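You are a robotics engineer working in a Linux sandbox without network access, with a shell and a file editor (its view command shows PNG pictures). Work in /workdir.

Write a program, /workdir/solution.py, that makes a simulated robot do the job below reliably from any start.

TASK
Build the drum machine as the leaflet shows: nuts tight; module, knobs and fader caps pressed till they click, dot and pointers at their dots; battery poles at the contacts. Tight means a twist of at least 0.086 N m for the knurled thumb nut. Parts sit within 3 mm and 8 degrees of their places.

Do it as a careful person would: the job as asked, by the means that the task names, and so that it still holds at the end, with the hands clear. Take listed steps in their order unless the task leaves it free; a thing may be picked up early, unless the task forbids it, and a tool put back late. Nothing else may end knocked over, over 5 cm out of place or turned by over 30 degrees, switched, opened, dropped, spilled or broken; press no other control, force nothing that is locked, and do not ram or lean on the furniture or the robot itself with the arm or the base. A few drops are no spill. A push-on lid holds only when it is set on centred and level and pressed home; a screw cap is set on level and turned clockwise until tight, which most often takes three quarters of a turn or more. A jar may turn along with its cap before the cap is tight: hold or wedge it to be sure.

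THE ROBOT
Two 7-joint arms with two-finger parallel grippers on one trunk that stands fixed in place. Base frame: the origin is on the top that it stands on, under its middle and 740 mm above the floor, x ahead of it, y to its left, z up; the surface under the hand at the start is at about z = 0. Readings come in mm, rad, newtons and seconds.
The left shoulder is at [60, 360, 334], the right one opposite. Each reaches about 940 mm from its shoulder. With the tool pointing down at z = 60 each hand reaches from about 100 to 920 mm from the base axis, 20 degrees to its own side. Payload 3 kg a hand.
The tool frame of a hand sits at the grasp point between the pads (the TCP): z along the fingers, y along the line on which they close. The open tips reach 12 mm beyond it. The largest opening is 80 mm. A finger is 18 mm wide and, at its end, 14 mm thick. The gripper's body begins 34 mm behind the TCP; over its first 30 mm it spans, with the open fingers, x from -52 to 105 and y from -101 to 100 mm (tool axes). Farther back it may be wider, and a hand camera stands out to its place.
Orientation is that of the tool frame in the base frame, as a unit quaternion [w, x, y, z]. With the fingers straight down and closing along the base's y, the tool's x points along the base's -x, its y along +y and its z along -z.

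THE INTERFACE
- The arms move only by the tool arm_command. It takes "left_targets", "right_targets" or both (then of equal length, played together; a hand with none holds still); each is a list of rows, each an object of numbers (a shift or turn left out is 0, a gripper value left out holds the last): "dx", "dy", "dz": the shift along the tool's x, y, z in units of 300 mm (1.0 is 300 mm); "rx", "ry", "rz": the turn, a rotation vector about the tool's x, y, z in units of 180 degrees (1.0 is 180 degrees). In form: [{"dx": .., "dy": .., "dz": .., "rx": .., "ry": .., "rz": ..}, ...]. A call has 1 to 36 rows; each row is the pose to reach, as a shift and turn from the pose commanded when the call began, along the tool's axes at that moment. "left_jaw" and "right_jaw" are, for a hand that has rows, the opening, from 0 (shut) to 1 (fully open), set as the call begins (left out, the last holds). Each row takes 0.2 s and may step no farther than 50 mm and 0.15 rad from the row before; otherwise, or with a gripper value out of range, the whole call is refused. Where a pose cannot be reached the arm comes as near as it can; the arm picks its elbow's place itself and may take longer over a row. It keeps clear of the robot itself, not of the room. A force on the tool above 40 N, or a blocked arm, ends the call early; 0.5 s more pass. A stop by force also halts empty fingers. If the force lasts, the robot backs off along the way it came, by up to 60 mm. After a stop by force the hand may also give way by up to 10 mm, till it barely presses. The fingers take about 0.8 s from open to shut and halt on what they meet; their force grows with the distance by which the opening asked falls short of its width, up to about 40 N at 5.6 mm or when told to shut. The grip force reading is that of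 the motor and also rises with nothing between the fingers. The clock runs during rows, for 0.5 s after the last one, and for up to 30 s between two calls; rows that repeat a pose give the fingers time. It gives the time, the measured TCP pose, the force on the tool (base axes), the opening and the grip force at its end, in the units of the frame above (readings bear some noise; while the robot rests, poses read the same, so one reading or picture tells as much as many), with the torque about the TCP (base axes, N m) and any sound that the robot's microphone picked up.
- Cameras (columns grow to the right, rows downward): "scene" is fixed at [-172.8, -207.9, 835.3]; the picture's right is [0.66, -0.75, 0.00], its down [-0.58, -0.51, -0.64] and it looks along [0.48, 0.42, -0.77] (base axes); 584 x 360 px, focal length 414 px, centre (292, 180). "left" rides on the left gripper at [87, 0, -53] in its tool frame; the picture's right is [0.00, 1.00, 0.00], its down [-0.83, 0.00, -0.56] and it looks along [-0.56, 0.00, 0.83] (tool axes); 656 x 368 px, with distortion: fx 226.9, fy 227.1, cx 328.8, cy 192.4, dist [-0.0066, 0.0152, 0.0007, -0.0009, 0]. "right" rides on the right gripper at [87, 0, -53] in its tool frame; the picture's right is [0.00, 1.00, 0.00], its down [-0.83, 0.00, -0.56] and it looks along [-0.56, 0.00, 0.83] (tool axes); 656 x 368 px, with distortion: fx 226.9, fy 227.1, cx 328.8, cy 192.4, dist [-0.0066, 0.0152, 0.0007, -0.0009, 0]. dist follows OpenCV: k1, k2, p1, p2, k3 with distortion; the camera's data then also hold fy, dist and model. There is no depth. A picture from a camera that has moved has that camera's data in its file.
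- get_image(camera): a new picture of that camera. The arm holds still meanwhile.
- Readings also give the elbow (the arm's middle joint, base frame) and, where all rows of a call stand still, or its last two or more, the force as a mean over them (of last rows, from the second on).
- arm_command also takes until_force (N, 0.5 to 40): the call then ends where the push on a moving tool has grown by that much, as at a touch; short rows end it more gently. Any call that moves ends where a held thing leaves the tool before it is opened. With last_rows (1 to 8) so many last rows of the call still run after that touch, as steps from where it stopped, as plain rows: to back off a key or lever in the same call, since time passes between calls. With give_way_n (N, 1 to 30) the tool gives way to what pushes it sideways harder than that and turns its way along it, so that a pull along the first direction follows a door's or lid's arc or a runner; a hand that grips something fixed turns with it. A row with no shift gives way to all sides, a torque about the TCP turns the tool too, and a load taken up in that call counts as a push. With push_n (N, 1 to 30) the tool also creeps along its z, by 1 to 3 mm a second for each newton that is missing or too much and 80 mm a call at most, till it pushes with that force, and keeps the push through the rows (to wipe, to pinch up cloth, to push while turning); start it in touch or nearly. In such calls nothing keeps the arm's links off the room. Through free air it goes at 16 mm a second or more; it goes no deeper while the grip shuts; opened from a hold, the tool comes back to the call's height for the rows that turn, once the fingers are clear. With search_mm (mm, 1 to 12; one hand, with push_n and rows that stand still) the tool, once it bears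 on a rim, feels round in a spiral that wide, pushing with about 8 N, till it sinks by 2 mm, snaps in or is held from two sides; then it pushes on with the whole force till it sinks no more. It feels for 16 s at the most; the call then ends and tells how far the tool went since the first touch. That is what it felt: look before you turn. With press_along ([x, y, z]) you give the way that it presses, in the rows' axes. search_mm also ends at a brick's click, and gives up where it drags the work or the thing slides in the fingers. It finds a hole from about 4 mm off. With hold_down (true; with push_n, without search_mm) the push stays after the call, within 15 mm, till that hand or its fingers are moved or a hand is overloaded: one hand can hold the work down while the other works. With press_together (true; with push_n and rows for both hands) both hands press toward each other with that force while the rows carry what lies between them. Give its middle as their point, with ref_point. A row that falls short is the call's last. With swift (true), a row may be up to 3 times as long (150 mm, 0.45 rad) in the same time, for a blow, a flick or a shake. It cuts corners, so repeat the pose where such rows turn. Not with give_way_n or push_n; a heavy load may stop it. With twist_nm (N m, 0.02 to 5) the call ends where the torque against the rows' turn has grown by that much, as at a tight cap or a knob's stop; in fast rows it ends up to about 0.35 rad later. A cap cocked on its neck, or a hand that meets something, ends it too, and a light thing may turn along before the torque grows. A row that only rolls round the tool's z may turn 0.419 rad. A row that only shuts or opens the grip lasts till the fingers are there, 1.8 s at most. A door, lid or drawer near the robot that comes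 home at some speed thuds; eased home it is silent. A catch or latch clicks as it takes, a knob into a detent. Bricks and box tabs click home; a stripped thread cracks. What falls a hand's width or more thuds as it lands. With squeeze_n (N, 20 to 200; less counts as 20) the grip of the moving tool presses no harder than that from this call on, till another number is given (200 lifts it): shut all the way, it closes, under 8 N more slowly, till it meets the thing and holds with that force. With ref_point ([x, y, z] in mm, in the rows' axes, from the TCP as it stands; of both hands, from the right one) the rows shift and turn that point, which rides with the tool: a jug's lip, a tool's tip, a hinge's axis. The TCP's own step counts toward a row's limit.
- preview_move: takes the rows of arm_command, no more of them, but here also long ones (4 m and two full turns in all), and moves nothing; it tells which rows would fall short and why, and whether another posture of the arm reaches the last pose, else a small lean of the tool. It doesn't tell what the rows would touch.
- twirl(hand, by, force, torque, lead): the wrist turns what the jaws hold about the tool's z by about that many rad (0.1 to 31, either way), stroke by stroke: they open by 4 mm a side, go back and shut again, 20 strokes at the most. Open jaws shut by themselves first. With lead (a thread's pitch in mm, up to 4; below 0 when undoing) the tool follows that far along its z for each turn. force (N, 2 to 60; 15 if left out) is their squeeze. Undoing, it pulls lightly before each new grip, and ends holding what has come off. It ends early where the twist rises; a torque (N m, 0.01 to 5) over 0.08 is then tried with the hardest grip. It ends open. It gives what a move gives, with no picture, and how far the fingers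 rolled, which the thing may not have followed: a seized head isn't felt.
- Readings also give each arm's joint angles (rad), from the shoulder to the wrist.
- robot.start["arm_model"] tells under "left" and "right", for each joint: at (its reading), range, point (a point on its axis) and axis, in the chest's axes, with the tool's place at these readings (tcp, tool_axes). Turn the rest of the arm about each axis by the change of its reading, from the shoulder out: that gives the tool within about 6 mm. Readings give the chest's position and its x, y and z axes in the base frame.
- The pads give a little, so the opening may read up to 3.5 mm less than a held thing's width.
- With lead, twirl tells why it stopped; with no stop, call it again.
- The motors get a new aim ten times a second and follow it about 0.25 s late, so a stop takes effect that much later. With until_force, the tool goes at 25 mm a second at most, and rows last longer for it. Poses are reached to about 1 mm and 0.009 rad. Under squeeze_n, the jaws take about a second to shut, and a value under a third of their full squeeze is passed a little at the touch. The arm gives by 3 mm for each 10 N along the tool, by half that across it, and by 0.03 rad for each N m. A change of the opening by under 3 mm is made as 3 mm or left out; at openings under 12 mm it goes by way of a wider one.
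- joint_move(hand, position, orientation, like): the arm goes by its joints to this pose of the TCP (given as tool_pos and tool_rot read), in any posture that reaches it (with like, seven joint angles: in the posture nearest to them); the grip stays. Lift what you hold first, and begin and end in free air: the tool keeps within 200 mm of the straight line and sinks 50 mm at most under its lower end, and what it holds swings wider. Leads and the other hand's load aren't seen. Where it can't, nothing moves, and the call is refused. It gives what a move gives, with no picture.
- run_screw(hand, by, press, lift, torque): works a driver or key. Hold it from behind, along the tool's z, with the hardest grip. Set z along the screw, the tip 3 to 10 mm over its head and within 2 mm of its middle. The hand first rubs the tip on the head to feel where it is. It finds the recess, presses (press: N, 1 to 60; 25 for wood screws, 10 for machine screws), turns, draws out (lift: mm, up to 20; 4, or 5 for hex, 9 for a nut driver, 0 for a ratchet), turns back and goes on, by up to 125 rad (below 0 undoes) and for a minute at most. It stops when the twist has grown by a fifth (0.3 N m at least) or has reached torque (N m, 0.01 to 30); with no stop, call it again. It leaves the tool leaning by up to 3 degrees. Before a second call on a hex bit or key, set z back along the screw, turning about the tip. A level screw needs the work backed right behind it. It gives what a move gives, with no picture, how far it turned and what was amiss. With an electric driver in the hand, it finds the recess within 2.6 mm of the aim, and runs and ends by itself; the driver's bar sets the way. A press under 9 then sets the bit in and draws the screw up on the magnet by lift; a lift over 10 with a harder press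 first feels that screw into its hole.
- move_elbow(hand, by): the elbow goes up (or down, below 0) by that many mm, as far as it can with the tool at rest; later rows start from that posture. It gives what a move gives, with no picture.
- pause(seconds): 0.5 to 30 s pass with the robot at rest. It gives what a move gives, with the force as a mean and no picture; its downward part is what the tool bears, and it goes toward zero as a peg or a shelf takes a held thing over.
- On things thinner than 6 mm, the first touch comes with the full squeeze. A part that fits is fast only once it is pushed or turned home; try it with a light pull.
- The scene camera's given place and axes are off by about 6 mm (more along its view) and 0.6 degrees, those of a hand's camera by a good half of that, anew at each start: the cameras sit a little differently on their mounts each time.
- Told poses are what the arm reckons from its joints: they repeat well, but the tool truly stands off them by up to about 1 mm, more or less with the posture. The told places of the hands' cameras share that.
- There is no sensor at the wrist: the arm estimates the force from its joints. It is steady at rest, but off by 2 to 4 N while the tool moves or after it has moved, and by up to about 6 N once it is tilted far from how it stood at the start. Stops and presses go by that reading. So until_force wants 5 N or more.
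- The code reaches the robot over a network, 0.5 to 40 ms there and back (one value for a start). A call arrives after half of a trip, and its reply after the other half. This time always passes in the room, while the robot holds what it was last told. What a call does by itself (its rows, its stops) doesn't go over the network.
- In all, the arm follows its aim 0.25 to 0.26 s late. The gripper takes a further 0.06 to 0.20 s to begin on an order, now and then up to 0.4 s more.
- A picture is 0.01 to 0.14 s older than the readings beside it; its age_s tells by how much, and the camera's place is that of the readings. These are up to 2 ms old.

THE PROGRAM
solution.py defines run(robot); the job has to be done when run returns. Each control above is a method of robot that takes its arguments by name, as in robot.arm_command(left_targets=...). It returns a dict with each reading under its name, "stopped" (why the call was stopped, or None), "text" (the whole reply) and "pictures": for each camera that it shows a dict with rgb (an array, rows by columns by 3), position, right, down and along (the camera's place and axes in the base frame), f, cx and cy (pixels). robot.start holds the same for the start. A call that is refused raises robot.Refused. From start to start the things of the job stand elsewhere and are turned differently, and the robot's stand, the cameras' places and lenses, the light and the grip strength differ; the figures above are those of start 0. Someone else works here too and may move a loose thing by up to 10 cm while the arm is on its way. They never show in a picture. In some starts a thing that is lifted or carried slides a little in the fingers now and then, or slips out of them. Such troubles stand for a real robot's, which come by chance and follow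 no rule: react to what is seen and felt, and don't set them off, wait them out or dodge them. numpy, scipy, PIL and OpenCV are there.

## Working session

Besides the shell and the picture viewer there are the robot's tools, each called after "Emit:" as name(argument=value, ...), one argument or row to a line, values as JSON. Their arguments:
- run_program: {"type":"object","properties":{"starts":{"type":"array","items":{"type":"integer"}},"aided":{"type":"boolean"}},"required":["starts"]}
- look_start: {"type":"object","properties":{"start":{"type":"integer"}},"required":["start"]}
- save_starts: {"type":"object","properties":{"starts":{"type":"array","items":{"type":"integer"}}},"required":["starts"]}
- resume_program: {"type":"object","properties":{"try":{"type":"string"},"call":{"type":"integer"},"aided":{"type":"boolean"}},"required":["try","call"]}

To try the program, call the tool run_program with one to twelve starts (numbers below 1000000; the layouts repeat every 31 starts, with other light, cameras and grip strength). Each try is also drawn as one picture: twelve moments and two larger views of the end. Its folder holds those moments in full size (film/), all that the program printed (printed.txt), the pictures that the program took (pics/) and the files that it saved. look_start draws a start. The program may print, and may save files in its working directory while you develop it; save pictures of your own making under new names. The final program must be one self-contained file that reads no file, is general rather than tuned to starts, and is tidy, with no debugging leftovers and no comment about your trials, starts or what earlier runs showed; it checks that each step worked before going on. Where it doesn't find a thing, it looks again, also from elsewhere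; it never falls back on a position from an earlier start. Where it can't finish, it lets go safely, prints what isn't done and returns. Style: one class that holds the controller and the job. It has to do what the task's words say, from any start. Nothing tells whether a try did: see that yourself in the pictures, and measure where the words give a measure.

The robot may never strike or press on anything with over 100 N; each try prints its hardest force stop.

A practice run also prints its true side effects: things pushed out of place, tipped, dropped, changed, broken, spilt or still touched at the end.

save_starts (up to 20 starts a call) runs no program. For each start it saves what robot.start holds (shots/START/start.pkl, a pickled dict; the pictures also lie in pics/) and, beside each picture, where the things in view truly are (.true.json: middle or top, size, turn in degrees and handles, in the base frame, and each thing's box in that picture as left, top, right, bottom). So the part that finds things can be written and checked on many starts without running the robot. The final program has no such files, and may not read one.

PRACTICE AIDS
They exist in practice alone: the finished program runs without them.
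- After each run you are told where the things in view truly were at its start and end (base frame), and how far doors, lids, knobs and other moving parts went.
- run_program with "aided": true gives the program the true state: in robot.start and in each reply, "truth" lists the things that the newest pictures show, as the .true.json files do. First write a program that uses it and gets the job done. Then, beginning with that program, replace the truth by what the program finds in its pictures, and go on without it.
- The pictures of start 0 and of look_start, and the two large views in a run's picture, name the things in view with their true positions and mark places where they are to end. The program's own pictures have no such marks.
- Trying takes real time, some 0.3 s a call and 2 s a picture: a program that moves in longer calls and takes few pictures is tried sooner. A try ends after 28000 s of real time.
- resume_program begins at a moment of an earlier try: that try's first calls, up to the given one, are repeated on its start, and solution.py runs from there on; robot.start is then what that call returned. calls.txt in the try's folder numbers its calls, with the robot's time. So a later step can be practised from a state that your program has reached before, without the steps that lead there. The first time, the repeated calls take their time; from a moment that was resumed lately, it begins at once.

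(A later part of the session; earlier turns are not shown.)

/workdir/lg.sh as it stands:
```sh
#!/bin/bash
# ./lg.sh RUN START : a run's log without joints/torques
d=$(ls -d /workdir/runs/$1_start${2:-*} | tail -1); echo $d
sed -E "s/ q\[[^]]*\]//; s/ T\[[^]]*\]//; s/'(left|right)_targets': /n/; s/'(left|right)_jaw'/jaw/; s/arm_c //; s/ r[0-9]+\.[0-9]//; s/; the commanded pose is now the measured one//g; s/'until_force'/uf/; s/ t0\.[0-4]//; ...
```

```bash
cd /workdir; ./lg.sh 055 1023 > tmp/l.txt; a=$(grep -n "^STEP 13" tmp/l.txt | head -1 | cut -d: -f1); sed -n "$((a-4)),$((a+75))p" tmp/l.txt | cut -c1-190
```

```text
 fit 1 2 [244.15 371.55 39.04] y-90.1 d [-0.05 0.05 0.06 0. 0. 0. ] 24 1.0
 ONSEAT nut [-0.19 0.19 -0.14 0. 0. 0. ]
 TRUTH drum machine case [319.0, 280.0, 26.0] -90.0 0 [0.0, 52.0]
 TRUTH knurled thumb nut [245.0, 372.0, 45.0] 119.0 0 [39.0, 51.0]
STEP 13 knob black t981 real 1556 call 523
 HOVER right [288.69 93.63 0. ] y-0.0 grip [0. 0. 17.] y130.0 t0.0 w 30 cost 0.6
 #524 r {n4} -> [314.8 302. 142.5] y-135.1 F[0.2, 1.4, -0.7] w36.8 g0.1 t983 
 #525 joint l {} -> [312.7 783.9 677.5] y54.2 t6.8 F[0.3, -0.5, 0.4] w24.8 g0.0 t985 
 #526 r {n5} -> [242.9 229.1 107.5] y-157.2 t0.7 F[0.7, 0.7, -0.9] w36.8 g0.1 t987 
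 #527 r {n1} -> [248.7 217.7 109. ] y-162.1 F[0.4, 0.3, -0.7] w36.8 g0.0 t988 
 #528 joint r {} -> [288.9 93.8 92.4] y129.8 F[-1.1, 0.4, -1.1] w36.8 g0.0 t990 
 #529 r {n1} -> [288.6 94. 92.1] y129.9 F[-1.1, 0.3, -1.0] w36.8 g0.1 t991 
 #530 pic 79 right hover knob
MOVED knob black [288.69 93.63] [292.82 100.03]
 fit 2 3 [292.85 100.37 0. ] y-77.0 d [0.03 0.34 0. 0. 0. -5. ] 41 0.87
 fit 1 3 [293.08 100.27 0. ] y-75.3 d [0.23 -0.1 0. 0. 0. 1.71] 23 1.0
 HOVER right [293.08 100.27 0. ] y-74.9 grip [0. 0. 17.] y145.0 t0.0 w 30 cost 0.1
 #531 joint r {} -> [292.8 100.1 92.2] y70.0 F[-0.6, 0.4, 0.1] w36.8 g0.0 t994 
 #532 r {n1} -> [292.7 100.1 92.2] y70.0 F[-0.5, 0.4, 0.2] w36.8 g0.0 t995 
 #533 pic 80 right hover knob
 fit 2 3 [293.17 100.14 0. ] y-76.2 d [0.1 -0.13 0. 0. 0. -1.3 ] 38 0.81
 fit 1 3 [293.15 100.07 0. ] y-75.5 d [-0.02 -0.07 0. 0. 0. 0.66] 23 1.0
 #534 r {uf: 12, n4, jaw: 30.3} -> [292.9 99.9 16.8] y70.0 F[0.4, 1.0, 0.4] w30.8 g0.1 t999 
 #535 r {'squeeze_n': 200, n1, jaw: 0.0} -> [292.9 99.9 16.8] y70.0 F[0.4, 0.9, 0.6] w18.2 g28.7 t1000 
 #536 pic 81 right grasp knob
 fit 2 3 [293.45 99.71 0.39] y-76.6 d [0.09 -0. -0.04 0. 0. 2.42] 24 0.71
 fit 1 3 [293.49 99.72 0.35] y-76.0 d [0.04 0.01 -0.04 0. 0. 0.6 ] 22 1.0
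 HELD [-0.33 -0.52 16.45] y144.3
 #537 r {n2} -> [292.6 99.9 91.7] y70.0 F[0.5, 0.9, -1.8] w18.2 g28.6 t1001 
 #538 joint l {} -> [285.3 740.4 711.9] y54.3 t6.1 F[0.2, 0.7, 1.7] w24.8 g0.2 t1003 
 #539 joint r {} -> [386.5 333.2 91.3] y54.3 F[0.2, -1.3, 0.0] w18.1 g28.6 t1006 
 #540 r {n1} -> [386.4 333.2 91.6] y54.3 F[0.4, -1.2, 0.1] w18.1 g29.6 t1006 
 #541 pic 82 right seat knob
 fit 2 3 [386.74 332.96 75.34] y-93.4 d [-0.21 0.15 0.19 0.01 -0.01 -3.43] 28 0.78
 fit 1 3 [386.74 332.97 75.29] y-92.8 d [-0.01 0. -0.05 -0. 0. 0.68] 20 0.87
 HOLD knob [-0.22 0.16 0.14 -0. 0. 0.85] True
 fit 2 3 [321.5 278.56 0. ] y-90.8 d [2.29 -0.69 0. 0. 0. -0.73] 18 0.07
 fit 1 6 [321.65 278.66 0.05] y-90.8 d [0.15 0.11 0.05 -0. 0.01 -0. ] 13 0.07
 #542 joint r {} -> [367.2 279. 350.4] y0.2 t29.9 F[2.0, 1.2, -0.8] w18.1 g29.4 t1009 
 #543 pic 83 right seat knob
FOUND case ('[334.54 269.48 0. ] y-79.8', np.float64(0.8371559633027523))
 #544 joint r {} -> [391.1 334.6 91. ] y63.8 F[0.1, 0.3, 0.7] w18.1 g28.8 t1012 
 #545 r {n1} -> [391.2 334.7 91.3] y63.6 F[0.1, 0.3, 0.7] w18.1 g28.6 t1013 
 #546 pic 84 right seat knob
 fit 2 3 [391.42 334.64 75.04] y-83.6 d [-0.05 0.03 0.55 -0.03 0.02 -7.74] 28 0.76
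 fit 1 3 [391.41 334.64 75. ] y-83.2 d [-0.01 0. -0.04 0. -0. 0.35] 20 0.87
 HOLD knob [-0.06 0.03 0.01 -0. 0. -0.58] True
 fit 2 3 [334.74 269.69 0. ] y-79.8 d [0.2 0.2 0. 0. 0. -0.04] 214 0.89
 fit 1 6 [334.64 269.58 0.17] y-79.8 d [-0.09 -0.11 0.17 -0.05 0.03 0.04] 185 1.0
 #547 r {uf: 12, n3} -> [391.8 335.2 72. ] y64.1 F[1.8, 1.1, 0.6] w18.1 g29.2 t1015 
 #548 r {n3} -> [391.5 335. 72.8] y64.1 F[1.0, 1.4, -0.8] w18.1 g28.6 t1016 
 ALIGNED [0.23 -0.07 -0.41 -0.18 -0.19 0.12]
 #549 r {uf: 9, n8} -> [391.7 334.9 57.7] y64.1 F[0.6, -0.2, 3.5] w18.1 g29.0 t1018 
 INSERTED knob foot-rest 0.0 off [-0.03 -0.03 1.31 0.18 0.19 -0.12]
 #550 pic 85 right point knob
 fit 2 3 [391.95 334.83 41.6 ] y-83.4 d [0.04 -0.02 0.2 -0.01 0.01 -3.47] 28 0.78
 fit 1 3 [391.95 334.83 41.54] y-82.2 d [-0. 0. -0.06 0. -0. 1.2 ] 20 0.87
 HOLD knob [0.04 -0.02 0.14 0. -0. 0.22] True
 POINTED [-54.01 67.95 41.45] y0.1
 #551 r {'push_n': 24, n10} -> [392.1 335. 56.6] y64.1 F[-5.8, -13.2, 23.7] w18.1 g28.5 t1020 heard: snap
 #552 r {n1, jaw: 24.1} -> [392.1 334.8 56.5] y64.1 F[0.6, 0.3, 1.3] w24.1 g0.1 t1022 
 #553 r {n4} -> [391.3 334.6 84.5] y64.1 F[0.6, 0.7, 0.1] w24.1 g0.0 t1023 
 #554 pic 86 right verify knob
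 fit 2 3 [335.04 269.5 0. ] y-79.8 d [0.4 -0.08 0. 0. 0. -0.01] 198 0.88
 fit 1 6 [335.01 269.49 0.05] y-79.8 d [-0.03 -0.01 0.05 -0.06 0.01 -0.01] 171 0.99
 fit 2 3 [392.63 334.59 40.05] y-81.3 d [-0.2 0.1 0.08 -0. -0. -1.51] 34 0.72
 fit 1 3 [392.68 334.57 40.04] y-80.6 d [0.05 -0.02 -0.01 0. 0. 0.67] 23 1.0
 ONSEAT knob [0.3 -0.15 0.06 -0. -0. -1.1 ]
 TRUTH drum machine case [335.0, 270.0, 26.0] -80.0 0 [0.0, 52.0]
 TRUTH black pointer knob [392.0, 335.0, 49.0] -80.0 0 [40.0, 57.0]
STEP 14 knob teal t1023 real 1636 call 554
 HOVER right [369.39 32.7 -0. ] y-0.0 grip [0. 0. 17.] y50.0 t0.0 w 30 cost 0.2
 #555 joint l {} -> [310.8 781.6 679.5] y54.2 t6.8 F[0.2, 1.3, 0.3] w24.8 g0.1 t1026 
 #556 joint r {} -> [369.2 32.9 92. ] y50.1 F[0.7, 1.4, -0.8] w24.1 g0.0 t1029 
 #557 r {n1} -> [369.2 33. 92. ] y50.1 F[0.7, 1.6, -0.6] w24.1 g0.0 t1029 
 #558 pic 87 right hover knob
 fit 2 3 [370.62 32.96 0. ] y-69.1 d [0.23 0.26 0. 0. 0. -5.13] 42 0.89
 fit 1 3 [370.67 32.93 0. ] y-69.0 d [0.05 -0.03 0. 0. 0. 0.17] 23 1.0
 HOVER right [370.67 32.93 0. ] y-68.9 grip [0. 0. 17.] y130.0 t0.0 w 30 cost 0.0
 #559 joint r {} -> [370.1 33.1 92.1] y61.0 F[1.1, 0.7, -0.3] w24.1 g0.1 t1031 
```

```bash
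cd /workdir; ./lg.sh 055 1021 > tmp/l.txt; a=$(grep -n "^STEP 12" tmp/l.txt | head -1 | cut -d: -f1); sed -n "$((a-3)),$((a+70))p" tmp/l.txt | cut -c1-190
```

```text
 ONSEAT nut [-0.34 -0.07 0.4 0. 0. 0. ]
 TRUTH drum machine case [332.0, 206.0, 26.0] -87.0 0 [0.0, 52.0]
 TRUTH knurled thumb nut [411.0, 118.0, 45.0] 32.0 0 [39.0, 51.0]
STEP 12 nut yellow t791 real 1123 call 413
 HOVER right [197.76 266.61 0. ] y-0.0 grip [0. 0. 15.] y150.0 t0.0 w 29 cost 4.6
 #414 joint l {} -> [537.7 558.5 480.7] y1.4 F[1.3, 0.1, 0.1] w36.9 g0.1 t797 
 #415 joint l {} -> [300.2 770.9 689.6] y54.5 t6.7 F[1.6, -0.5, 0.8] w36.9 g0.0 t800 
 #416 joint r {} -> [617.6 -180.5 459.7] y57.4 F[-0.2, -0.3, -2.9] w36.9 g0.1 t802 
 #417 joint r {} -> [237.9 259.9 110.4] y144.8 t1.4 F[-0.8, -0.2, -0.6] w36.9 g0.0 t804 
 #418 r {n2} -> [197.8 265.9 90.1] y150.0 F[-0.3, 1.3, -0.2] w36.9 g0.1 t805 
 #419 r {n1} -> [197.9 265.9 90.2] y149.9 F[-0.2, 1.4, -0.4] w36.9 g0.1 t806 
 #420 pic 71 right hover nut
 fit 2 2 [199.07 265.08 0. ] y-0.0 d [0.31 0.47 0. 0. 0. 0. ] 45 0.94
 fit 1 2 [199.07 265.11 0. ] y-0.0 d [-0. 0.03 0. 0. 0. 0. ] 24 1.0
 #421 r {uf: 12, n4, jaw: 29.4} -> [199.1 264.5 15.6] y149.9 F[-1.7, 0.0, 1.5] w30.7 g0.0 t810 
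 #422 r {'squeeze_n': 200, n1, jaw: 0.0} -> [199.2 264.5 15.6] y149.9 F[-1.4, 0.0, 1.4] w17.1 g29.8 t811 
 #423 pic 72 right grasp nut
 fit 2 2 [199.14 265.06 0.15] y-0.0 d [-0.13 0.1 -0.28 0. 0. 0. ] 31 0.84
 fit 1 2 [199.18 265.03 0.23] y-0.0 d [0.04 -0.04 0.09 0. 0. 0. ] 24 1.0
 HELD [0.02 -0.53 15.37] y149.9
 #424 r {n2} -> [199.2 264.1 89.7] y149.9 F[-2.3, 0.1, -2.4] w17.1 g30.3 t812 
 #425 r {n4} -> [269.2 193.9 134.6] y150.0 F[0.4, 0.9, -3.3] w17.1 g29.9 t813 
 #426 joint l {} -> [291.4 755.7 701.5] y54.4 t6.7 F[2.6, 0.3, -0.2] w36.9 g0.1 t814 
 #427 joint r {} -> [254. 283.3 96.5] y178.9 F[-0.4, -1.2, -0.6] w17.1 g30.4 t816 
 #428 r {n1} -> [251.6 293.8 89.8] y-177.1 F[-0.8, 0.6, -1.9] w17.1 g30.3 t816 
 #429 r {n1} -> [251.6 293.7 89.9] y-177.1 F[-0.5, 0.7, -1.7] w17.1 g30.1 t817 
 #430 pic 73 right seat nut
 fit 2 2 [251.39 293.77 75.07] y33.0 d [-0.01 0.1 0.04 0. 0. 0. ] 29 0.81
 fit 1 2 [251.39 293.77 75.13] y33.0 d [0. -0. 0.06 0. 0. 0. ] 24 1.0
 HOLD nut [0.02 -0.4 0.6 0. 0. -0. ] True
 fit 2 3 [332.52 206.3 0. ] y-87.6 d [1.24 0.2 0. 0. 0. -0.45] 54 0.38
 fit 1 6 [332.36 207.51 0.39] y-86.8 d [-0.16 1.21 0.39 -0.01 0.02 0.72] 64 0.65
 #431 r {n3} -> [271.8 278.2 158.9] y-163.8 t6.8 F[-1.9, 0.3, -2.6] w17.1 g29.8 t818 
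 #432 joint r {} -> [306.6 163.4 350.7] y-120.1 t29.9 F[-2.2, 0.5, -4.7] w17.1 g30.4 t821 
 #433 pic 74 right seat nut
FOUND case ('[333.16 205.6 0. ] y-86.8', np.float64(0.8175675675675675))
 #434 joint r {} -> [266.3 285.3 132.6] y-168.9 t3.9 F[-0.2, -0.6, -1.9] w17.1 g29.9 t824 
 #435 r {n2} -> [253.8 293. 89.9] y-176.8 F[-0.1, 0.9, -1.1] w17.1 g29.9 t825 
 #436 r {n1} -> [253.7 293. 90. ] y-176.7 F[-0.2, 0.9, -1.2] w17.1 g30.5 t825 
 #437 pic 75 right seat nut
 fit 2 2 [253.47 292.89 74.73] y33.5 d [0.01 -0.12 0. 0. 0. 0. ] 31 0.84
 fit 1 2 [253.47 292.88 74.81] y33.5 d [0. -0.01 0.07 0. 0. 0. ] 24 1.0
 HOLD nut [0.01 -0.13 -0.42 0. 0. -0. ] True
 fit 2 3 [332.86 206.08 0. ] y-87.6 d [-0.3 0.48 0. 0. 0. -0.8 ] 57 0.4
 fit 1 6 [332.65 207.38 0.36] y-86.8 d [-0.21 1.3 0.36 -0.02 0.01 0.75] 65 0.65
 #438 r {n3} -> [274.6 277.5 159.1] y-163.6 t6.5 F[-1.3, 0.6, -3.1] w17.1 g29.6 t827 
 #439 joint r {} -> [308.5 163.1 350.9] y-120.0 t30.1 F[-0.1, 1.3, -1.6] w17.1 g29.5 t829 
 #440 pic 76 right seat nut
FOUND case ('[333.27 205.59 0. ] y-86.8', np.float64(0.8639455782312925))
 #441 joint r {} -> [266.7 285.6 133.1] y-169.0 t4.1 F[-0.6, 1.1, -1.8] w17.1 g29.9 t832 
 #442 r {n2} -> [253.3 293.4 90.4] y-176.8 F[-0.4, 2.1, -2.2] w17.1 g29.9 t833 
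 #443 r {n1} -> [253.8 293.3 90. ] y-176.9 F[-0.5, 1.9, -2.7] w17.1 g29.7 t833 
 #444 pic 77 right seat nut
 fit 2 2 [253.56 293.23 74.8 ] y33.2 d [-0. 0.02 -0.01 0. 0. 0. ] 30 0.83
 fit 1 2 [253.57 293.22 74.86] y33.2 d [0. -0.01 0.06 0. 0. 0. ] 24 1.0
 HOLD nut [-0. 0.01 0.05 0. 0. 0. ] True
 fit 2 3 [332.73 206.01 0. ] y-87.7 d [-0.55 0.42 0. 0. 0. -0.92] 60 0.42
 fit 1 6 [332.54 207.37 0.37] y-86.9 d [-0.19 1.35 0.37 -0.04 0.01 0.78] 65 0.65
 #445 r {n3} -> [274.4 277.9 160.5] y-163.4 t6.8 F[-0.4, 0.9, -4.2] w17.1 g30.2 t835 
 #446 joint r {} -> [308.5 162.7 351. ] y-120.0 t29.9 F[-3.3, 2.1, -4.2] w17.1 g29.4 t836 
 #447 pic 78 right seat nut
FOUND case ('[333.41 205.29 0. ] y-86.8', np.float64(0.8616780045351474))
 #448 joint r {} -> [267.2 284.9 132.9] y-168.9 t4.2 F[-0.4, 1.8, -0.7] w17.1 g29.7 t840 
 #449 r {n2} -> [253.4 293.3 90.7] y-176.7 F[2.2, -0.5, -2.5] w17.1 g30.1 t840 
 #450 r {n1} -> [253.9 292.9 90.2] y-176.8 F[1.8, -0.4, -2.7] w17.1 g30.1 t841 
 #451 pic 79 right seat nut
 fit 2 2 [253.66 292.85 74.76] y33.3 d [-0. 0.03 -0.29 0. 0. 0. ] 30 0.83
 fit 1 2 [253.66 292.86 74.79] y33.3 d [-0. 0.01 0.03 0. 0. 0. ] 24 1.0
 HOLD nut [-0. 0.04 -0.27 0. -0. 0. ] True
 fit 2 3 [332.97 206.13 0. ] y-87.6 d [-0.44 0.84 0. 0. 0. -0.79] 59 0.41
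 fit 1 6 [332.75 207.4 0.42] y-86.8 d [-0.22 1.27 0.42 -0.02 0.01 0.77] 66 0.65
 #452 r {n3} -> [274.8 278.3 161. ] y-163.4 t6.8 F[-2.1, 1.8, -1.5] w17.1 g29.6 t842 
 #453 joint r {} -> [308.6 162.6 350.5] y-120.0 t29.8 F[-2.4, -0.3, -3.0] w17.1 g29.7 t844 
 #454 pic 80 right seat nut
```

```bash
cd /workdir; grep -n "TROUBLE\|^STEP 1[23]\|RELAY" tmp/l.txt | cut -c1-150 | tail -40; cat tmp/m4.py | head -30; cat src/45_case.py; cat tmp/off.py
```

```text
83:TROUBLE attempt the fingers did not shut on the module @ ['_fetch', '_pick_up', '_pick_up', '_grasp', '_grasp']
296:RELAY left pad
352:RELAY left pad
444:RELAY left plate
711:STEP 12 nut yellow t791 real 1123 call 413
783:TROUBLE attempt the nut does not come over its seat @ ['_deliver', '_deliver']
784:STEP 12 nut yellow t844 real 1197 call 454
837:TROUBLE attempt the nut does not come over its seat @ ['_deliver', '_deliver']
838:STEP 12 nut yellow t876 real 1255 call 482
839:RELAY right nut
848:TROUBLE attempt the nut has to be taken anew @ ['_deliver', '_deliver']
849:STEP 12 nut yellow t891 real 1272 call 490
916:TROUBLE attempt the nut does not come over its seat @ ['_deliver', '_deliver']
917:STEP 12 nut yellow t932 real 1337 call 526
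970:TROUBLE attempt the nut does not come over its seat @ ['_deliver', '_deliver']
971:STEP 12 nut yellow t964 real 1395 call 554
972:RELAY right nut
981:TROUBLE attempt the nut has to be taken anew @ ['_deliver', '_deliver']
982:STEP 12 nut yellow t980 real 1417 call 562
1049:TROUBLE attempt the nut does not come over its seat @ ['_deliver', '_deliver']
1050:STEP 12 nut yellow t1021 real 1485 call 598
1103:TROUBLE attempt the nut does not come over its seat @ ['_deliver', '_deliver']
1104:STEP 12 nut yellow t1053 real 1554 call 626
1105:RELAY right nut
1114:TROUBLE attempt the nut has to be taken anew @ ['_deliver', '_deliver']
1115:STEP 12 nut yellow t1066 real 1571 call 634
1182:TROUBLE attempt the nut does not come over its seat @ ['_deliver', '_deliver']
1183:STEP 12 nut yellow t1108 real 1641 call 670
1236:TROUBLE attempt the nut does not come over its seat @ ['_deliver', '_deliver']
1237:STEP 12 nut yellow t1139 real 1705 call 698
1238:RELAY right nut
1247:TROUBLE attempt the nut has to be taken anew @ ['_deliver', '_deliver']
1248:STEP 12 nut yellow t1154 real 1729 call 706
1324:STEP 13 knob black t1289 real 2059 call 761
from off import *
# m4.py RUN START cols scale idx...
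V=sviews(sys.argv[1],int(sys.argv[2])); cols=int(sys.argv[3]); sc=float(sys.argv[4]); idx=[int(a) for a in sys.argv[5:]]
mont([np.ascontiguousarray(gam(V[k].raw,.85)[::-1,::-1,::-1] if V[k].camera!='scene' else V[k].raw[...,::-1]) for k in idx],'/workdir/tmp/a.png',cols,sc,[f"{k} {V[k].camera} {V[k].tag}" for k in idx])

    # ------------------------------------------------------------------ models to fit

    def _part_shots(self, view, kind):
        """Shots of a part: of its top's rim, which no shadow blurs, and of its mark."""
        hidden = self._finger_mask(view)
        if kind == "plate":
            return [(view, view.light.min(2), lambda pose: self._plate_edges(view, pose), hidden)]
        rim = self._rim(SOLIDS[kind][0], 1.5)
        shots = [(view, view.light, lambda pose: rim, hidden)]
        if kind in MARKS:
            mark = MARKS[kind]
            edges = self._along(self._ring(*mark.shape)[::mark.sign], 0.7, margin=0.3 * bool(mark.shape[1]))
            crisp = {"knob": edges[:, 1] < 7.5, "battery": edges[:, 0] > -9}
            edges = edges[crisp[kind]] if kind in crisp else edges
            shots.append((view, view.light[..., mark.channel].copy(), lambda pose: edges, hidden))
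        return shots

    def _rim(self, solid, spacing):
        """Edge points round the top of a solid, half way over its rounded edge."""
        length, width, _, top, x, y, radius = solid
        ring = self._ring(length - 0.6 * radius, width and width - 0.6 * radius, x, y, top - 0.3 * radius)
        return self._along(ring, spacing, margin=(radius + 0.5) * bool(width))

    def _plate_edges(self, view, pose):
        """The plate's printed dots, and those edges of its face that hide their own walls."""
        top = SOLIDS["plate"][0][3]
        openings = [self._ring(32.2, 32.2, x, y, top) for x, y in SWITCHES]
        openings += [self._ring(5.3, 60.3, x, 0.0, top) for x, _ in STEMS]
        rows = np.vstack([self._along(self._ring(*SOLIDS["plate"][0][:2], z=top), 4.0, margin=2.0)]
                         + [self._along(ring[::-1], 2.5, margin=1.0) for ring in openings]
                         + [self._along(self._ring(8.4, 0, x, y, top)[::-1], 2.0) for x, y in SHAFTS])
        toward = self._apply(np.linalg.inv(pose), self._eye(view)[0]) - rows[:, :3]
        rows = rows[toward[:, 0] * rows[:, 4] < toward[:, 1] * rows[:, 3]]
        return np.vstack([rows] + [self._along(self._ring(4.1, 0, x, 82.75, top)[::-2], 2.0) for x, _ in SHAFTS])

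    def _board_edges(self):
        """Outlines of the bright things on the case's board."""
        rings = [self._ring(15.7, 15.7, x, y, 30.3) for x, y in SWITCHES]
        rings += [self._ring(9.4, 71.4, x, 0.0, 32.7) for x, _ in STEMS]
        rings.append(self._ring(37.6, 17.7, *SOCKET, 21.6))
        straight = [self._along(ring, 3.0, margin=2.0) for ring in rings]
        round_ = [self._along(self._ring(15.1, 0, x, y, 30.3), 3.0) for x, y in SHAFTS]
        return np.vstack(straight + round_)

    def _case_shots(self, view, hide=()):
        """Shots of the case's face as it is by now, the board or the plate, and of its cheeks."""
        steps = self.done + [self.placed] * bool(self.placed)
        fitted = [hull for step in steps if step.kind != "plate" for hull in self._hulls(step.kind, self._seat(step))]
        hidden = self._finger_mask(view) | self._paint(view, [*hide, *fitted], grow=2)
        rims = np.vstack([self._rim(solid, 5.0) for solid in SOLIDS["case"]])
        cheeks = view, view.light, lambda pose: rims, hidden
        for step in steps:
            if step.kind == "plate":
                return [(view, view.light.min(2), lambda pose: self._plate_edges(
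                    view, pose @ self._pose(*step.seat)) + [*step.seat, 0, 0, 0], hidden), cheeks]
        board = self._board_edges()
        return [(view, view.light[..., 0].copy(), lambda pose: board, hidden), cheeks]

    def _seat(self, step, turn=0.0):
        return self.case.pose @ self._pose(*step.seat, turn)
import sys,pickle,numpy as np,cv2
sys.path.insert(0,'/workdir/tmp')
from types import SimpleNamespace as NS
from core import *
from mont import mont
np.set_printoptions(precision=2, suppress=True, linewidth=220)
def builder(start=5,cls=DrumMachineBuilder):
    st=pickle.load(open(f'/workdir/shots/{start}/start.pkl','rb'))
    return cls(NS(start=st))
def blur(v):
    w=NS(**vars(v)); w.raw=v.rgb; w.rgb=cv2.GaussianBlur(v.rgb.astype(np.float32),(0,0),.6); w.light=cv2.GaussianBlur((v.rgb.astype(np.float32)/255)**2.2,(0,0),.6); return w
def views(run):
    import glob
    d=glob.glob(f'/workdir/runs/{int(run):03d}_*')[0]
    return [blur(v) for v in pickle.load(open(d+'/pics.pkl','rb'))]
def oldview(p):
    T=np.eye(4); T[:3,3],T[:3,:3]=p[p['cam']+'_pose']
    return blur(NS(camera=p['cam'],rgb=p['rgb'],centre=np.array(p['position'],float),axes=np.stack([p['right'],p['down'],p['along']],1),focal=np.array([p['f'],p.get('fy',p['f'])]),middle=np.array([p['cx'],p['cy']]),dist=np.array(p.get('dist',np.zeros(5))),tool=T,width=p[p['cam']+'_w'],tag=p['tag']))
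def gam(im,g=0.65): return (255*(np.clip(im,0,255)/255.)**g).astype(np.uint8)
def crop(b,v,centre,half=40,s=5,pts=(),g=.65,mount=None):
    u=b._project(v,centre,mount); x0,y0=u-half
    M=np.array([[s,0,-x0*s],[0,s,-y0*s]],float)
    im=np.ascontiguousarray(gam(cv2.warpAffine(v.raw,M,(int(2*half*s),)*2,flags=cv2.INTER_CUBIC),g)[...,::-1])
    for P,col in pts:
        for q in (b._project(v,P,mount) if P.shape[1]==3 else P): cv2.circle(im,(int(round((q[0]-x0)*s)),int(round((q[1]-y0)*s))),1,col,-1)
    return im
def ortho(b,v,pose,box,s=4,z=0,g=.65):
    x0,x1,y0,y1=box
    X,Y=np.meshgrid(x0+(np.arange(int((x1-x0)*s))+.5)/s,y1-(np.arange(int((y1-y0)*s))+.5)/s)
    uv=b._project(v,b._apply(pose,np.stack([X,Y,np.full_like(X,z)],-1))).astype(np.float32)
    return np.ascontiguousarray(gam(cv2.remap(v.raw,uv[...,0],uv[...,1],cv2.INTER_CUBIC),g)[...,::-1])
def sh(b,p): return f"{p[:3,3]} y{b._yaw(p):.2f} t{np.degrees(np.arccos(min(1,abs(p[2,2])))):.1f}"
def sviews(run,s):
    return [blur(v) for v in pickle.load(open(f'/workdir/runs/{int(run):03d}_start{s}/pics.pkl','rb'))]
import glob
def world(s):
    d=sorted(glob.glob(f'/workdir/runs/0[23][07-9]_start{s}/world.pkl'))[-1]
    b=builder(s); vars(b).update(pickle.load(open(d,'rb'))); b.distances=b.distances.astype(np.float32)
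    V=[blur(v) for v in pickle.load(open(d.replace('world','pics'),'rb'))]
    b.state=dict(b.state)
    for h in HANDS: b.state[h+'_joint angles']=(b._rest_posture(h,b.case.pose[:3,3])*b.arms[h].signs).tolist()
    return b,V
import os
_world=world
def world(s,fresh=False):
    b,V=_world(s); f=f'/workdir/tmp/map{s}.pkl'
    if fresh or not os.path.exists(f):
        b.solid[:]=True; b._carve(V[:-4]); pickle.dump((np.packbits(b.solid),b.distances.astype(np.float16)),open(f,'wb'))
    so,d=pickle.load(open(f,'rb')); b.solid=np.unpackbits(so)[:b.solid.size].reshape(b.solid.shape)>0; b.distances=d.astype(np.float32)
    return b,V

import json,re
class Lazy:
    def __init__(s,d):
        s.files=sorted([f for f in glob.glob(d+'/pics/*.png') if not os.path.basename(f).startswith('000')],key=lambda f:int(os.path.basename(f).split('_')[0]))
        if os.path.exists(d+'/meta.pkl'): s.meta=pickle.load(open(d+'/meta.pkl','rb'))
        else:
            s.meta=[]; w={'l':80.,'r':80.}; case=pickle.load(open(d+'/world.pkl','rb'))['case'].pose
            for l in open(d+'/log.txt'):
                m=re.match(r' +#\d+ \S+ ([lr]) \{.* w([-\d.]+) g',l)
                if m: w[m[1]]=float(m[2])
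                m=re.match(r' +#\d+ pic (\d+) (\w+) (.*)',l)
                if m:
                    p=json.load(open(s.files[int(m[1])][:-3]+'json')); ax=np.stack([p['right'],p['down'],p['along']],1)
                    T=np.eye(4); T[:3,:3]=ax@np.array([[0,1,0],[-.829,0,-.559],[-.559,0,.829]]); T[:3,3]=p['position']-T[:3,:3]@CAMERA
                    s.meta.append(NS(camera=m[2],centre=np.array(p['position']),axes=ax,focal=np.array([p['f'],p['fy']]),middle=np.array([p['cx'],p['cy']]),dist=np.array(p['dist'],float),tool=T,width=w[m[2][0]],tag=m[3],index=int(m[1]),case=case,loose=[],done=0,truth=None))
    def __len__(s): return len(s.meta)
    def __getitem__(s,i):
        if isinstance(i,slice): return [s[k] for k in range(*i.indices(len(s)))]
        v=NS(**vars(s.meta[i])); v.rgb=cv2.imread(s.files[s.meta[i].index])[...,::-1].copy(); return blur(v)
_sviews=sviews
def sviews(run,s):
    d=f'/workdir/runs/{int(run):03d}_start{s}'
    return _sviews(run,s) if int(run)<36 else Lazy(d)
def rworld(run,s):
    b=builder(s%31); vars(b).update(pickle.load(open(f'/workdir/runs/{int(run):03d}_start{s}/world.pkl','rb'))); b.distances=b.distances.astype(np.float32)
    b.state=dict(b.state)
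    for h in HANDS: b.state[h+'_joint angles']=(b._rest_posture(h,b.case.pose[:3,3])*b.arms[h].signs).tolist()
    return b,sviews(run,s)
_world2=world
def world(s,fresh=False):
    """the newest survey of a layout"""
    ds=[d for d in sorted(glob.glob('/workdir/runs/*_start*/world.pkl')) if int(d.split('/')[-2].split('start')[1])%31==s and int(d.split('/')[-2][:3])>=36]
    if not ds: return _world2(s,fresh)
    r,st=ds[-1].split('/')[-2].split('_start'); b,V=rworld(r,int(st)); b.runid=(r,st)
    return b,V[:16]
def resurvey(s,fresh=False):
    """a layout's survey worked out anew from its pictures (cached)"""
    b,V=world(s); f=f'/workdir/tmp/re{s}.pkl'
    if fresh or not os.path.exists(f):
        W=[v for v in V if v.tag=='survey' and v.centre[2]>400][:12]
        b.loose=[b._thing('plate','cream',p.pose) for p in b.loose if p.kind=='plate']
        for p in b._parts_in(W):
            if sum(b._sort(p)==b._sort(o) for o in b.loose)<STOCK[b._sort(p)]: b.loose.append(p)
        b.solid[:]=True; b._carve(W); pickle.dump((b.loose,np.packbits(b.solid),b.distances.astype(np.float16)),open(f,'wb'))
    b.loose,so,d=pickle.load(open(f,'rb')); b.solid=np.unpackbits(so)[:b.solid.size].reshape(b.solid.shape)>0; b.distances=d.astype(np.float32)
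    return b,V

def jviews(run,s):
    """views of a try without a log; the jaws are taken to be open"""
    F=sorted([f for f in glob.glob(f'/workdir/runs/{int(run):03d}_start{s}/pics/*.png') if not os.path.basename(f).startswith('000')],key=lambda f:int(os.path.basename(f).split('_')[0]))
    def load(i,width=80.):
        f=F[i]; p=json.load(open(f[:-3]+'json')); ax=np.stack([p['right'],p['down'],p['along']],1)
        T=np.eye(4); T[:3,:3]=ax@np.array([[0,1,0],[-.829,0,-.559],[-.559,0,.829]]); T[:3,3]=p['position']-T[:3,:3]@CAMERA
        return blur(NS(camera=os.path.basename(f)[:-4].split('_')[1],centre=np.array(p['position']),axes=ax,focal=np.array([p['f'],p['fy']]),middle=np.array([p['cx'],p['cy']]),dist=np.array(p['dist'],float),tool=T,width=width,index=i,f=f,rgb=cv2.imread(f)[...,::-1].copy()))
    return load,F
def jworld(run,s):
    load,F=jviews(run,s); b=builder(s%31); A=[load(i) for i in range(18)]
    W=[v for v in A if v.centre[2]>400][:12]; C=[v for v in A if v.centre[2]<300]
    for h in HANDS: b.table_tint[h]=b._table_tone([v for v in W if v.camera==h])
    b.case=b._find_large('case',W); b._carve(W)
    b._circle=lambda hands,pose,count:[v for v in C if v.camera==hands[0]]
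    for h in reversed(HANDS): b._calibrate(h,[v for v in W if v.camera==h])
    del b._circle
    b.loose=[b._find_large('plate',W)]
    for p in b._parts_in(W):
        if sum(b._sort(p)==b._sort(o) for o in b.loose)<STOCK[b._sort(p)]: b.loose.append(p)
    b.solid[:]=True; b._carve(W)
    b.state=dict(b.state)
    for h in HANDS: b.state[h+'_joint angles']=(b._rest_posture(h,b.case.pose[:3,3])*b.arms[h].signs).tolist()
    return b,load,F
```

```bash
cd /workdir; cat src/55_plan.py
```

```text
    # ------------------------------------------------------------------ plans

    def _grip(self, kind, yaw):
        """An upright tool pose on a part, in the part's frame."""
        return self._down(*(HANDLE if kind == "plate" else (0.0, 0.0)), HANDLING[kind].tips + TIP, yaw)

    @staticmethod
    def _span(kind, grip):
        """The width of a part between the fingers."""
        length, width = SOLIDS[kind][kind == "plate"][:2]
        length = BATTERY_LENGTH if kind == "battery" else length
        return np.abs(grip[:2, 1]) @ [length, width] if width else length

    def _dip(self, hand, pose, foot, opening, ignore, near=None, slack=0.0):
        """The goal from which a hand goes straight down to a pose, where its part's foot is that high."""
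        for top in (CARRY_HEIGHT, LOW_CARRY_HEIGHT):
            poses = [self._raised(pose, share * (top - foot)) for share in (0.0, 0.5, 1.0)]
            goal = self._reach(hand, poses, opening, ignore=ignore, near=near, slack=slack,
                               other_joints=self._rest_posture(self._other(hand), pose[:3, 3]))
            if goal or np.linalg.norm(pose[:2, 3] - self.arms[hand].shoulder[:2]) > 300:
                return goal
        return None

    def _raised(self, pose, height):
        """A tool pose drawn up by some height, and back a little if the tool leans."""
        return self._shifted(pose, *(-height * pose[:2, 2]), height)

    def _pick(self, hand, part, grip, opening, ignore=(), slack=0.0):
        """The goal from which a hand can take a part in some grip, or None."""
        foot = min(part.pose[2, 3], self._outline(part.kind, part.pose)[:, 2].min())
        pick = self._dip(hand, part.pose @ grip, foot, opening, [*self._under(part), *ignore],
                         self._joints(hand), slack)
        if pick:
            vars(pick).update(part=part, grip=grip, opening=opening)
        return pick

    def _bites(self, part):
        """Tool poses all round a part in which the fingers get a hold on it, squarely or not.

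        They come with their stance (yaw, lean, roll), the part's half width in them and a cost.
        """
        main = 2 if not SOLIDS[part.kind][0][1] else np.abs(part.pose[2, :3]).argmin()
        square = np.degrees(np.arctan2(*part.pose[1::-1, main]))
        table = np.array(list(product(square + np.arange(0, 360, 15), LEANS, (0, -10, 10, -20, 20),
                                      (0, -6, 6, -12, 12, -18, 18), (3, 0, -2.5, -5))))
        stances, along, depth = table[:, :3], table[:, 3:4], table[:, 4:]
        poses = np.tile(np.eye(4), (len(table), 1, 1))
        poses[:, :3, :3] = Rotation.from_euler("ZYX", stances, degrees=True).as_matrix() @ POINTING_DOWN[:3, :3]
        poses[:, :3, 3] = self._middle(part) + along * poses[:, :3, 0] + (depth - TIP) * poses[:, :3, 2]
        skin = np.vstack([self._along(self._ring(length, width, x, y, z), 2.5)[:, :3]
                          for length, width, foot, top, x, y, _ in SOLIDS[part.kind][part.kind == "plate":]
                          for z in np.linspace(foot, top, 2 + int((top - foot) / 3))])
        x, y, z = np.moveaxis(np.float32(self._apply(part.pose, skin) - poses[:, None, :3, 3])
                              @ np.float32(poses[:, :3, :3]), 2, 0)
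        between, gripped = (np.abs(x) < 10) & (z < TIP + 1), (np.abs(x) < 7.5) & (z < TIP - 2)
        halves = np.array([(side * y * between).max(1) for side in (-1, 1)])
        touching = np.min([(gripped & (side * y > half[:, None] - 1)).sum(1) for side, half in zip((-1, 1), halves)], 0)
        costs = (8 / np.sqrt(touching + 0.1) + np.ptp(halves, axis=0) / 2
                 + np.abs(table[:, 1:4]) @ [1 / 20, 1 / 6, 1 / 10])
        good = (touching >= 2) & (halves.min(0) > 4.5)
        return poses[good], stances[good], halves.max(0)[good], costs[good]

    def _pinches(self, part):
        """The best hold on a part in each stance that leaves the hand room.

        If these are few, the hand may come down beside the part, and sweep it in as it shuts.
        """
        centred, stances, halves, costs = self._bites(part)
        pinches = {}
        for room, aside in ((GRIP_ROOM, 0), (3.5, 0), (17, 12), (17, -12), (29, 24), (29, -24)):
            if aside and len(pinches) > 40:
                break
            poses = centred.copy()
            poses[:, :2, 3] += aside * poses[:, :2, 1]
            gaps = self._pinch_gaps(part, poses, halves, room)
            for index in np.flatnonzero((gaps > 0) & (halves + room <= FULL_OPENING / 2)):
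                stance = tuple(stances[index])
                pinch = SimpleNamespace(
                    grip=np.linalg.inv(part.pose) @ poses[index], lean=stance[1], opening=2 * (halves[index] + room),
                    cost=costs[index] + np.sqrt(abs(room - GRIP_ROOM)) + max(4 - gaps[index] / 3, 0))
                pinches[stance] = self._cheapest([pinch, pinches.get(stance)])
        return list(pinches.values())

    def _pinch_gaps(self, part, poses, halves, room):
        """For tool poses on a part of some half widths, by how much the open hand has more room than it needs."""
        def placed(points, spreads=np.zeros(1)):
            spread = points[:, :3] + spreads[:, None, None] * np.sign(points[:, 1:2]) * [0, 1, 0]
            return poses[:, None, :3, 3] + spread @ np.swapaxes(poses[:, :3, :3], 1, 2)

        fingers = np.vstack([FINGER_SPHERES, FINGER_SPHERES * [1, -1, 1, 1]])
        middles = np.concatenate([placed(HAND_SPHERES), placed(fingers, halves + room)], 1)
        radii = np.r_[HAND_SPHERES[:, 3], fingers[:, 3]]
        bases = np.vstack([self._base_spheres(hand) for hand in HANDS])
        gaps = np.minimum.reduce([self._room_gap(middles, radii, self._under(part)) - ROOM_GAP,
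                                  self._gap(middles, radii, bases) - self.berth,
                                  (middles[..., 2] - radii)[:, :len(HAND_SPHERES)].min(1) - 2 - ROOM_GAP])
        swept = placed(self._finger_points(room), halves)
        free = (gaps > 0) & (swept[..., 2].min(1) > 1.5)
        things = [other for other in self.loose
                  if self._apart(other, part) < 80 and (other is not part or part.kind == "plate")]
        things += [self._thing("works", None, self.case.pose), *self._fitted()] * self._aloft(part)
        for thing in things:
            free[free] = self._distance(thing, swept[free]).min(1, initial=np.inf) > 1.2
        return gaps * free

    @staticmethod
    def _finger_points(room):
        """Points, in the frame of a shut tool, that fill the fingers and the room that they take to open a little."""
        return np.array([(x, side * y, z) for z, half, thick in ((TIP, 9, FINGER), (-5, 9, 15), (-22, 11, 27))
                         for x in np.linspace(-half, half, 4)
                         for side in (-1, 1) for y in np.linspace(1.5, room + thick, 6)])

    def _reachable(self, part, pinches, count):
        """Picks for the cheapest of some pinches that an arm can reach, till there are so many."""
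        picks = []
        for pinch in sorted(pinches, key=lambda pinch: pinch.cost):
            for pick in filter(None, (self._pick(hand, part, pinch.grip, pinch.opening) for hand in HANDS)):
                pick.pinch, pick.cost = pinch, pick.cost + pinch.cost
                picks.append(pick)
            if sum(pick.cost < FLIP + pinch.cost for pick in picks) >= count:
                break
        return sorted(picks, key=lambda pick: pick.cost)[:count]

    def _crowding(self, step, grip):
        """By how much higher a pad is let go from some grip, as a finger comes over the pad beside it."""
        offsets = [np.subtract(other.seat, step.seat) for other in self.done if other.kind == step.kind == "pad"]
        return max([0.0] + [(49 - abs(offset @ grip[:3, 1])) / 2
                            for offset in offsets if abs(offset @ grip[:3, 0]) < 10])

    def _seatings(self, hand, step):
        """The ways in which a hand can bring a part to a step's seat: the one that it holds, or any."""
        way, held = HANDLING[step.kind], self.held[hand]
        if held:
            grips = [self._pose(yaw=turn) @ np.linalg.inv(held.pose) for turn in range(0, 360, way.turn)]
        else:
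            grips = [self._grip(step.kind, yaw) for yaw in way.grips]
        seatings = []
        for grip in grips:
            seating = self._dip(hand, self._seat(step) @ grip, step.seat[2], self._span(step.kind, grip) + way.free,
                                [self.case], *((self._joints(hand), SLACK) if held else ()))
            if seating and step.kind == "nut":
                back, on = self._stroke(hand, seating.joints,
                                        self._rest_posture(self._other(hand), seating.pose[:3, 3]))
                seating.cost += (400 / (back + on) - on / 400
                                 if back + on >= (50 if held else 60) and on >= 25 else np.inf)
                seating.cost += FLIP * (abs(seating.joints[4]) > 1.5)
            if seating and np.isfinite(seating.cost):
                seating.cost += 6 * (self._crowding(step, grip) > 2)
                seating.grip, seating.yaw = grip, round(self._yaw(grip))
                seatings.append(seating)
        return seatings

    def _stroke(self, hand, joints, other_joints=None):
        """By how many degrees a hand in some posture can roll anticlockwise and clockwise."""
        rolls = np.arange(-260, 261, 5)
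        sweep = joints + np.outer(np.radians(rolls), np.eye(7)[6])
        robot, room, _ = self._gaps(hand, sweep, 30.0, ignore=[self.case], other_joints=other_joints)
        limits = self.arms[hand].limits[6]
        clear = ((robot > np.minimum(self.berth + 4, robot[rolls == 0] - 1)) & (room > 8)
                 & (np.abs(sweep[:, 6] - limits.mean()) < np.ptp(limits) / 2 - 0.55))
        stretches = ndimage.label(clear | (rolls == 0))[0]
        window = rolls[stretches == stretches[rolls == 0]]
        return -window[0], window[-1]

    def _plan(self, parts, step, seatings, ignore=()):
        """The cheapest way to take one of some parts straight to a step's seat, or None."""
        way = HANDLING[step.kind]
        plans = []
        for hand, part, yaw in product(HANDS, parts, way.grips):
            fitting = [seating for seating in seatings[hand] if (seating.yaw - yaw) % way.turn == 0]
            grip = self._grip(step.kind, yaw)
            pick = fitting and self._pick(hand, part, grip, self._span(step.kind, grip) + 2 * GRIP_ROOM, ignore)
            plans += [SimpleNamespace(pick=pick, seating=seating, spot=None,
                                      cost=pick.cost + seating.cost + 0.3 * np.abs(pick.joints - seating.joints).sum()
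                                      + (hand in self.parked) - part.measured) for seating in fitting if pick]
        return self._cheapest(plans)

    def _spots(self, part, yaw, hands):
        """Free places on the table for a part, the handiest first for some hands."""
        places = np.array(list(product(range(140, 560, 20), range(-600, 701, 20), [0.0])))
        outline = self._outline(part.kind, self._pose(yaw=yaw)) * [1, 1, 0]
        points = places[:, None] + np.vstack([outline, outline / 2, outline[:1] * 0]) + [0, 0, 3]
        radii = np.zeros(points.shape[1])
        bases = np.vstack([self._base_spheres(hand) for hand in HANDS])
        room = np.minimum(self._room_gap(points, radii, [part]), self._gap(points, radii, bases))
        cost = (np.linalg.norm(places - part.pose[:3, 3], axis=1)
                - (6 if part.astray else 3) * np.minimum(room, 60 + 70 * part.astray))
        for hand in HANDS:
            reach = np.linalg.norm(places[:, :2] - self.arms[hand].shoulder[:2], axis=1)
            cost += 3 * np.maximum(320 - reach, (reach - 730) * (hand in hands)).clip(0)
        cost += 3 * np.maximum(220 - np.linalg.norm(places, axis=1), 0)
        cost[room < (8 if part.kind == "plate" else 28)] = np.inf
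        return [self._pose(*places[index], yaw) for index in np.argsort(cost)[:30:5] if np.isfinite(cost[index])]

    def _relay_plan(self, parts, step, seatings):
        """A way to set one of some parts down where it can be taken straight to a step's seat, or None."""
        picks = [pick for part in parts for pick in self._reachable(part, self._pinches(part), 6)]
        finisher = self._cheapest(seatings["left"] + seatings["right"]).hand
        for pick, turn in product(sorted(picks, key=lambda pick: pick.cost)[:6], (0, 30, -30, 90, -90, 180)):
            relays = []
            for spot in self._spots(pick.part, self._yaw(pick.part.pose) + turn, (pick.hand, finisher)):
                drop = self._dip(pick.hand, spot @ pick.grip, 0.0, pick.opening, [pick.part], pick.joints)
                plan = drop and self._plan([self._thing(*self._sort(step), spot)], step, seatings, [pick.part])
                if plan:
                    relays.append(SimpleNamespace(pick=pick, spot=spot, cost=pick.cost + drop.cost + plan.cost
                                                  + 0.3 * np.abs(drop.joints - pick.joints).sum()))
            if relays:
                return self._cheapest(relays)
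        return None
```

```bash
cd /workdir; sed -n 1248,1323p tmp/l.txt | grep -v "^ fit 2 2\|^ fit 1 2" | cut -c1-150 | head -40; cd tmp; python3 m4.py 055 1021 1 1.6 73
```

```text
STEP 12 nut yellow t1154 real 1729 call 706
 HOVER right [219.64 -19.97 0. ] y134.9 grip [0. 0. 15.] y30.0 t0.0 w 29 cost 0.2
 #707 joint r {} -> [219.2 -20. 90. ] y164.7 F[-2.2, 1.4, -0.3] w24.5 g0.1 t1157 
 #708 r {n1} -> [219.3 -20. 90. ] y164.8 F[-2.4, 1.3, -0.2] w24.5 g0.1 t1158 
 #709 pic 147 right hover nut
 #710 r {uf: 12, n4, jaw: 29.4} -> [220.4 -21.5 15. ] y164.8 F[-1.4, -0.7, 0.6] w29.4 g0.0 t1162 
 #711 r {'squeeze_n': 200, n1, jaw: 0.0} -> [220.4 -21.5 15. ] y164.8 F[-1.4, -0.5, 0.5] w17.1 g30.2 t1163 
 #712 pic 148 right grasp nut
 HELD [-0.41 0.2 14.71] y29.9
 #713 r {n2} -> [220.1 -21.4 89.9] y164.8 F[-0.3, -0.1, -1.3] w17.1 g30.3 t1164 
 #714 joint l {} -> [292. 755.4 701.2] y54.4 t6.6 F[1.6, -0.5, 0.1] w36.9 g0.0 t1166 
 #715 joint r {} -> [255.7 270.7 90.5] y-178.6 F[0.3, -1.5, -1.2] w16.7 g29.8 t1168 
 #716 r {n1} -> [254.1 292.3 90.1] y-177.1 F[-0.6, 0.9, -1.3] w16.7 g29.7 t1169 
 #717 r {n1} -> [254.1 292. 90. ] y-177.1 F[-0.6, 1.0, -1.5] w16.7 g30.3 t1170 
 #718 pic 149 right seat nut
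 HOLD nut [0.02 -0.44 -0.32 0. -0. -0. ] True
 fit 2 3 [332.97 206.03 0. ] y-87.6 d [-0.44 0.7 0. 0. 0. -0.79] 58 0.41
 fit 1 6 [332.8 207.35 0.44] y-86.9 d [-0.17 1.33 0.44 -0.05 0.02 0.76] 59 0.73
 #719 r {uf: 12, n3} -> [252.7 294.9 66.5] y-177.1 F[-0.6, -0.6, -1.1] w16.7 g30.1 t1172 
 #720 r {n3} -> [253.2 295.2 66.3] y-177.1 F[-0.7, -1.4, -1.5] w16.7 g30.2 t1173 
 ALIGNED [-0.05 0.04 0.1 -0.17 0.15 0.15]
 #721 r {uf: 9, n5} -> [253. 294.9 58.9] y-177.1 F[-1.7, -3.7, -0.2] w16.7 g29.9 t1174 
 INSERTED nut foot-rest -0.0 off [-0.15 -0.34 4.5 0.06 -0.15 -0.15]
 #722 r {n1, jaw: 26.4} -> [253.1 295.1 58. ] y-177.1 F[-1.3, -1.4, -2.0] w26.7 g0.1 t1175 
 #723 r {n1} -> [253. 294.8 56.8] y-177.1 F[-1.2, -1.5, -1.7] w26.7 g0.1 t1176 
 #724 r {'squeeze_n': 20, n7, jaw: 0.0} -> [251.7 293.5 56.2] y87.6 F[-4.1, -6.6, 1.2] w16.7 g16.7 t1178 
 #725 r {n8, jaw: 26.4} -> [252.4 295.2 56.4] y-126.7 F[-0.2, -1.1, -2.5] w26.7 g0.1 t1181 
 #726 r {'squeeze_n': 20, n9, jaw: 0.0} -> [251.8 294. 56.1] y87.7 F[-6.6, -4.3, -1.5] w16.7 g17.5 t1184 
 #727 r {n8, jaw: 26.4} -> [252.9 295.4 57.1] y-126.8 F[-0.3, -0.2, -0.5] w26.7 g0.2 t1187 
 #728 r {'squeeze_n': 20, n9, jaw: 0.0} -> [252. 294.1 55.5] y87.7 F[-5.8, -0.7, -2.7] w16.7 g18.4 t1190 
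 #729 r {n8, jaw: 26.4} -> [253. 294.9 56.6] y-126.9 F[-2.1, 1.7, -2.0] w26.7 g0.0 t1192 
 #730 r {'squeeze_n': 20, n9, jaw: 0.0} -> [252.1 294.4 55.8] y87.6 F[-3.3, -0.9, -0.8] w16.7 g17.6 t1195 
 #731 r {n8, jaw: 26.4} -> [253.2 295.2 56.5] y-126.8 F[-0.2, 0.9, -1.2] w26.7 g0.0 t1198 
 #732 r {'squeeze_n': 20, n9, jaw: 0.0} -> [252. 294.2 55.9] y87.6 F[-1.8, -2.2, -2.4] w16.7 g18.3 t1201 
 #733 r {n8, jaw: 26.4} -> [252.6 294.9 56.7] y-126.7 F[-0.9, 1.2, -2.1] w26.7 g0.0 t1203 
 #734 r {'squeeze_n': 20, n9, jaw: 0.0} -> [252.3 294.9 56.1] y87.6 F[-4.5, 1.7, -1.4] w16.7 g18.0 t1206 
 #735 r {n8, jaw: 26.4} -> [252.6 294.7 57. ] y-126.8 F[-1.7, 2.8, -2.2] w26.7 g0.1 t1209 
 #736 r {'squeeze_n': 20, n9, jaw: 0.0} -> [252.2 294.8 56.3] y87.9 F[-2.6, -0.1, -2.7] w16.7 g17.9 t1212 
 #737 r {n8, jaw: 26.4} -> [252.6 295.2 56.6] y-126.8 F[-0.7, -1.0, -3.8] w26.7 g0.0 t1214 
 #738 r {'squeeze_n': 20, n9, jaw: 0.0} -> [252.2 294.6 55.8] y87.7 F[-2.4, -2.9, -2.0] w16.7 g18.2 t1217 
```

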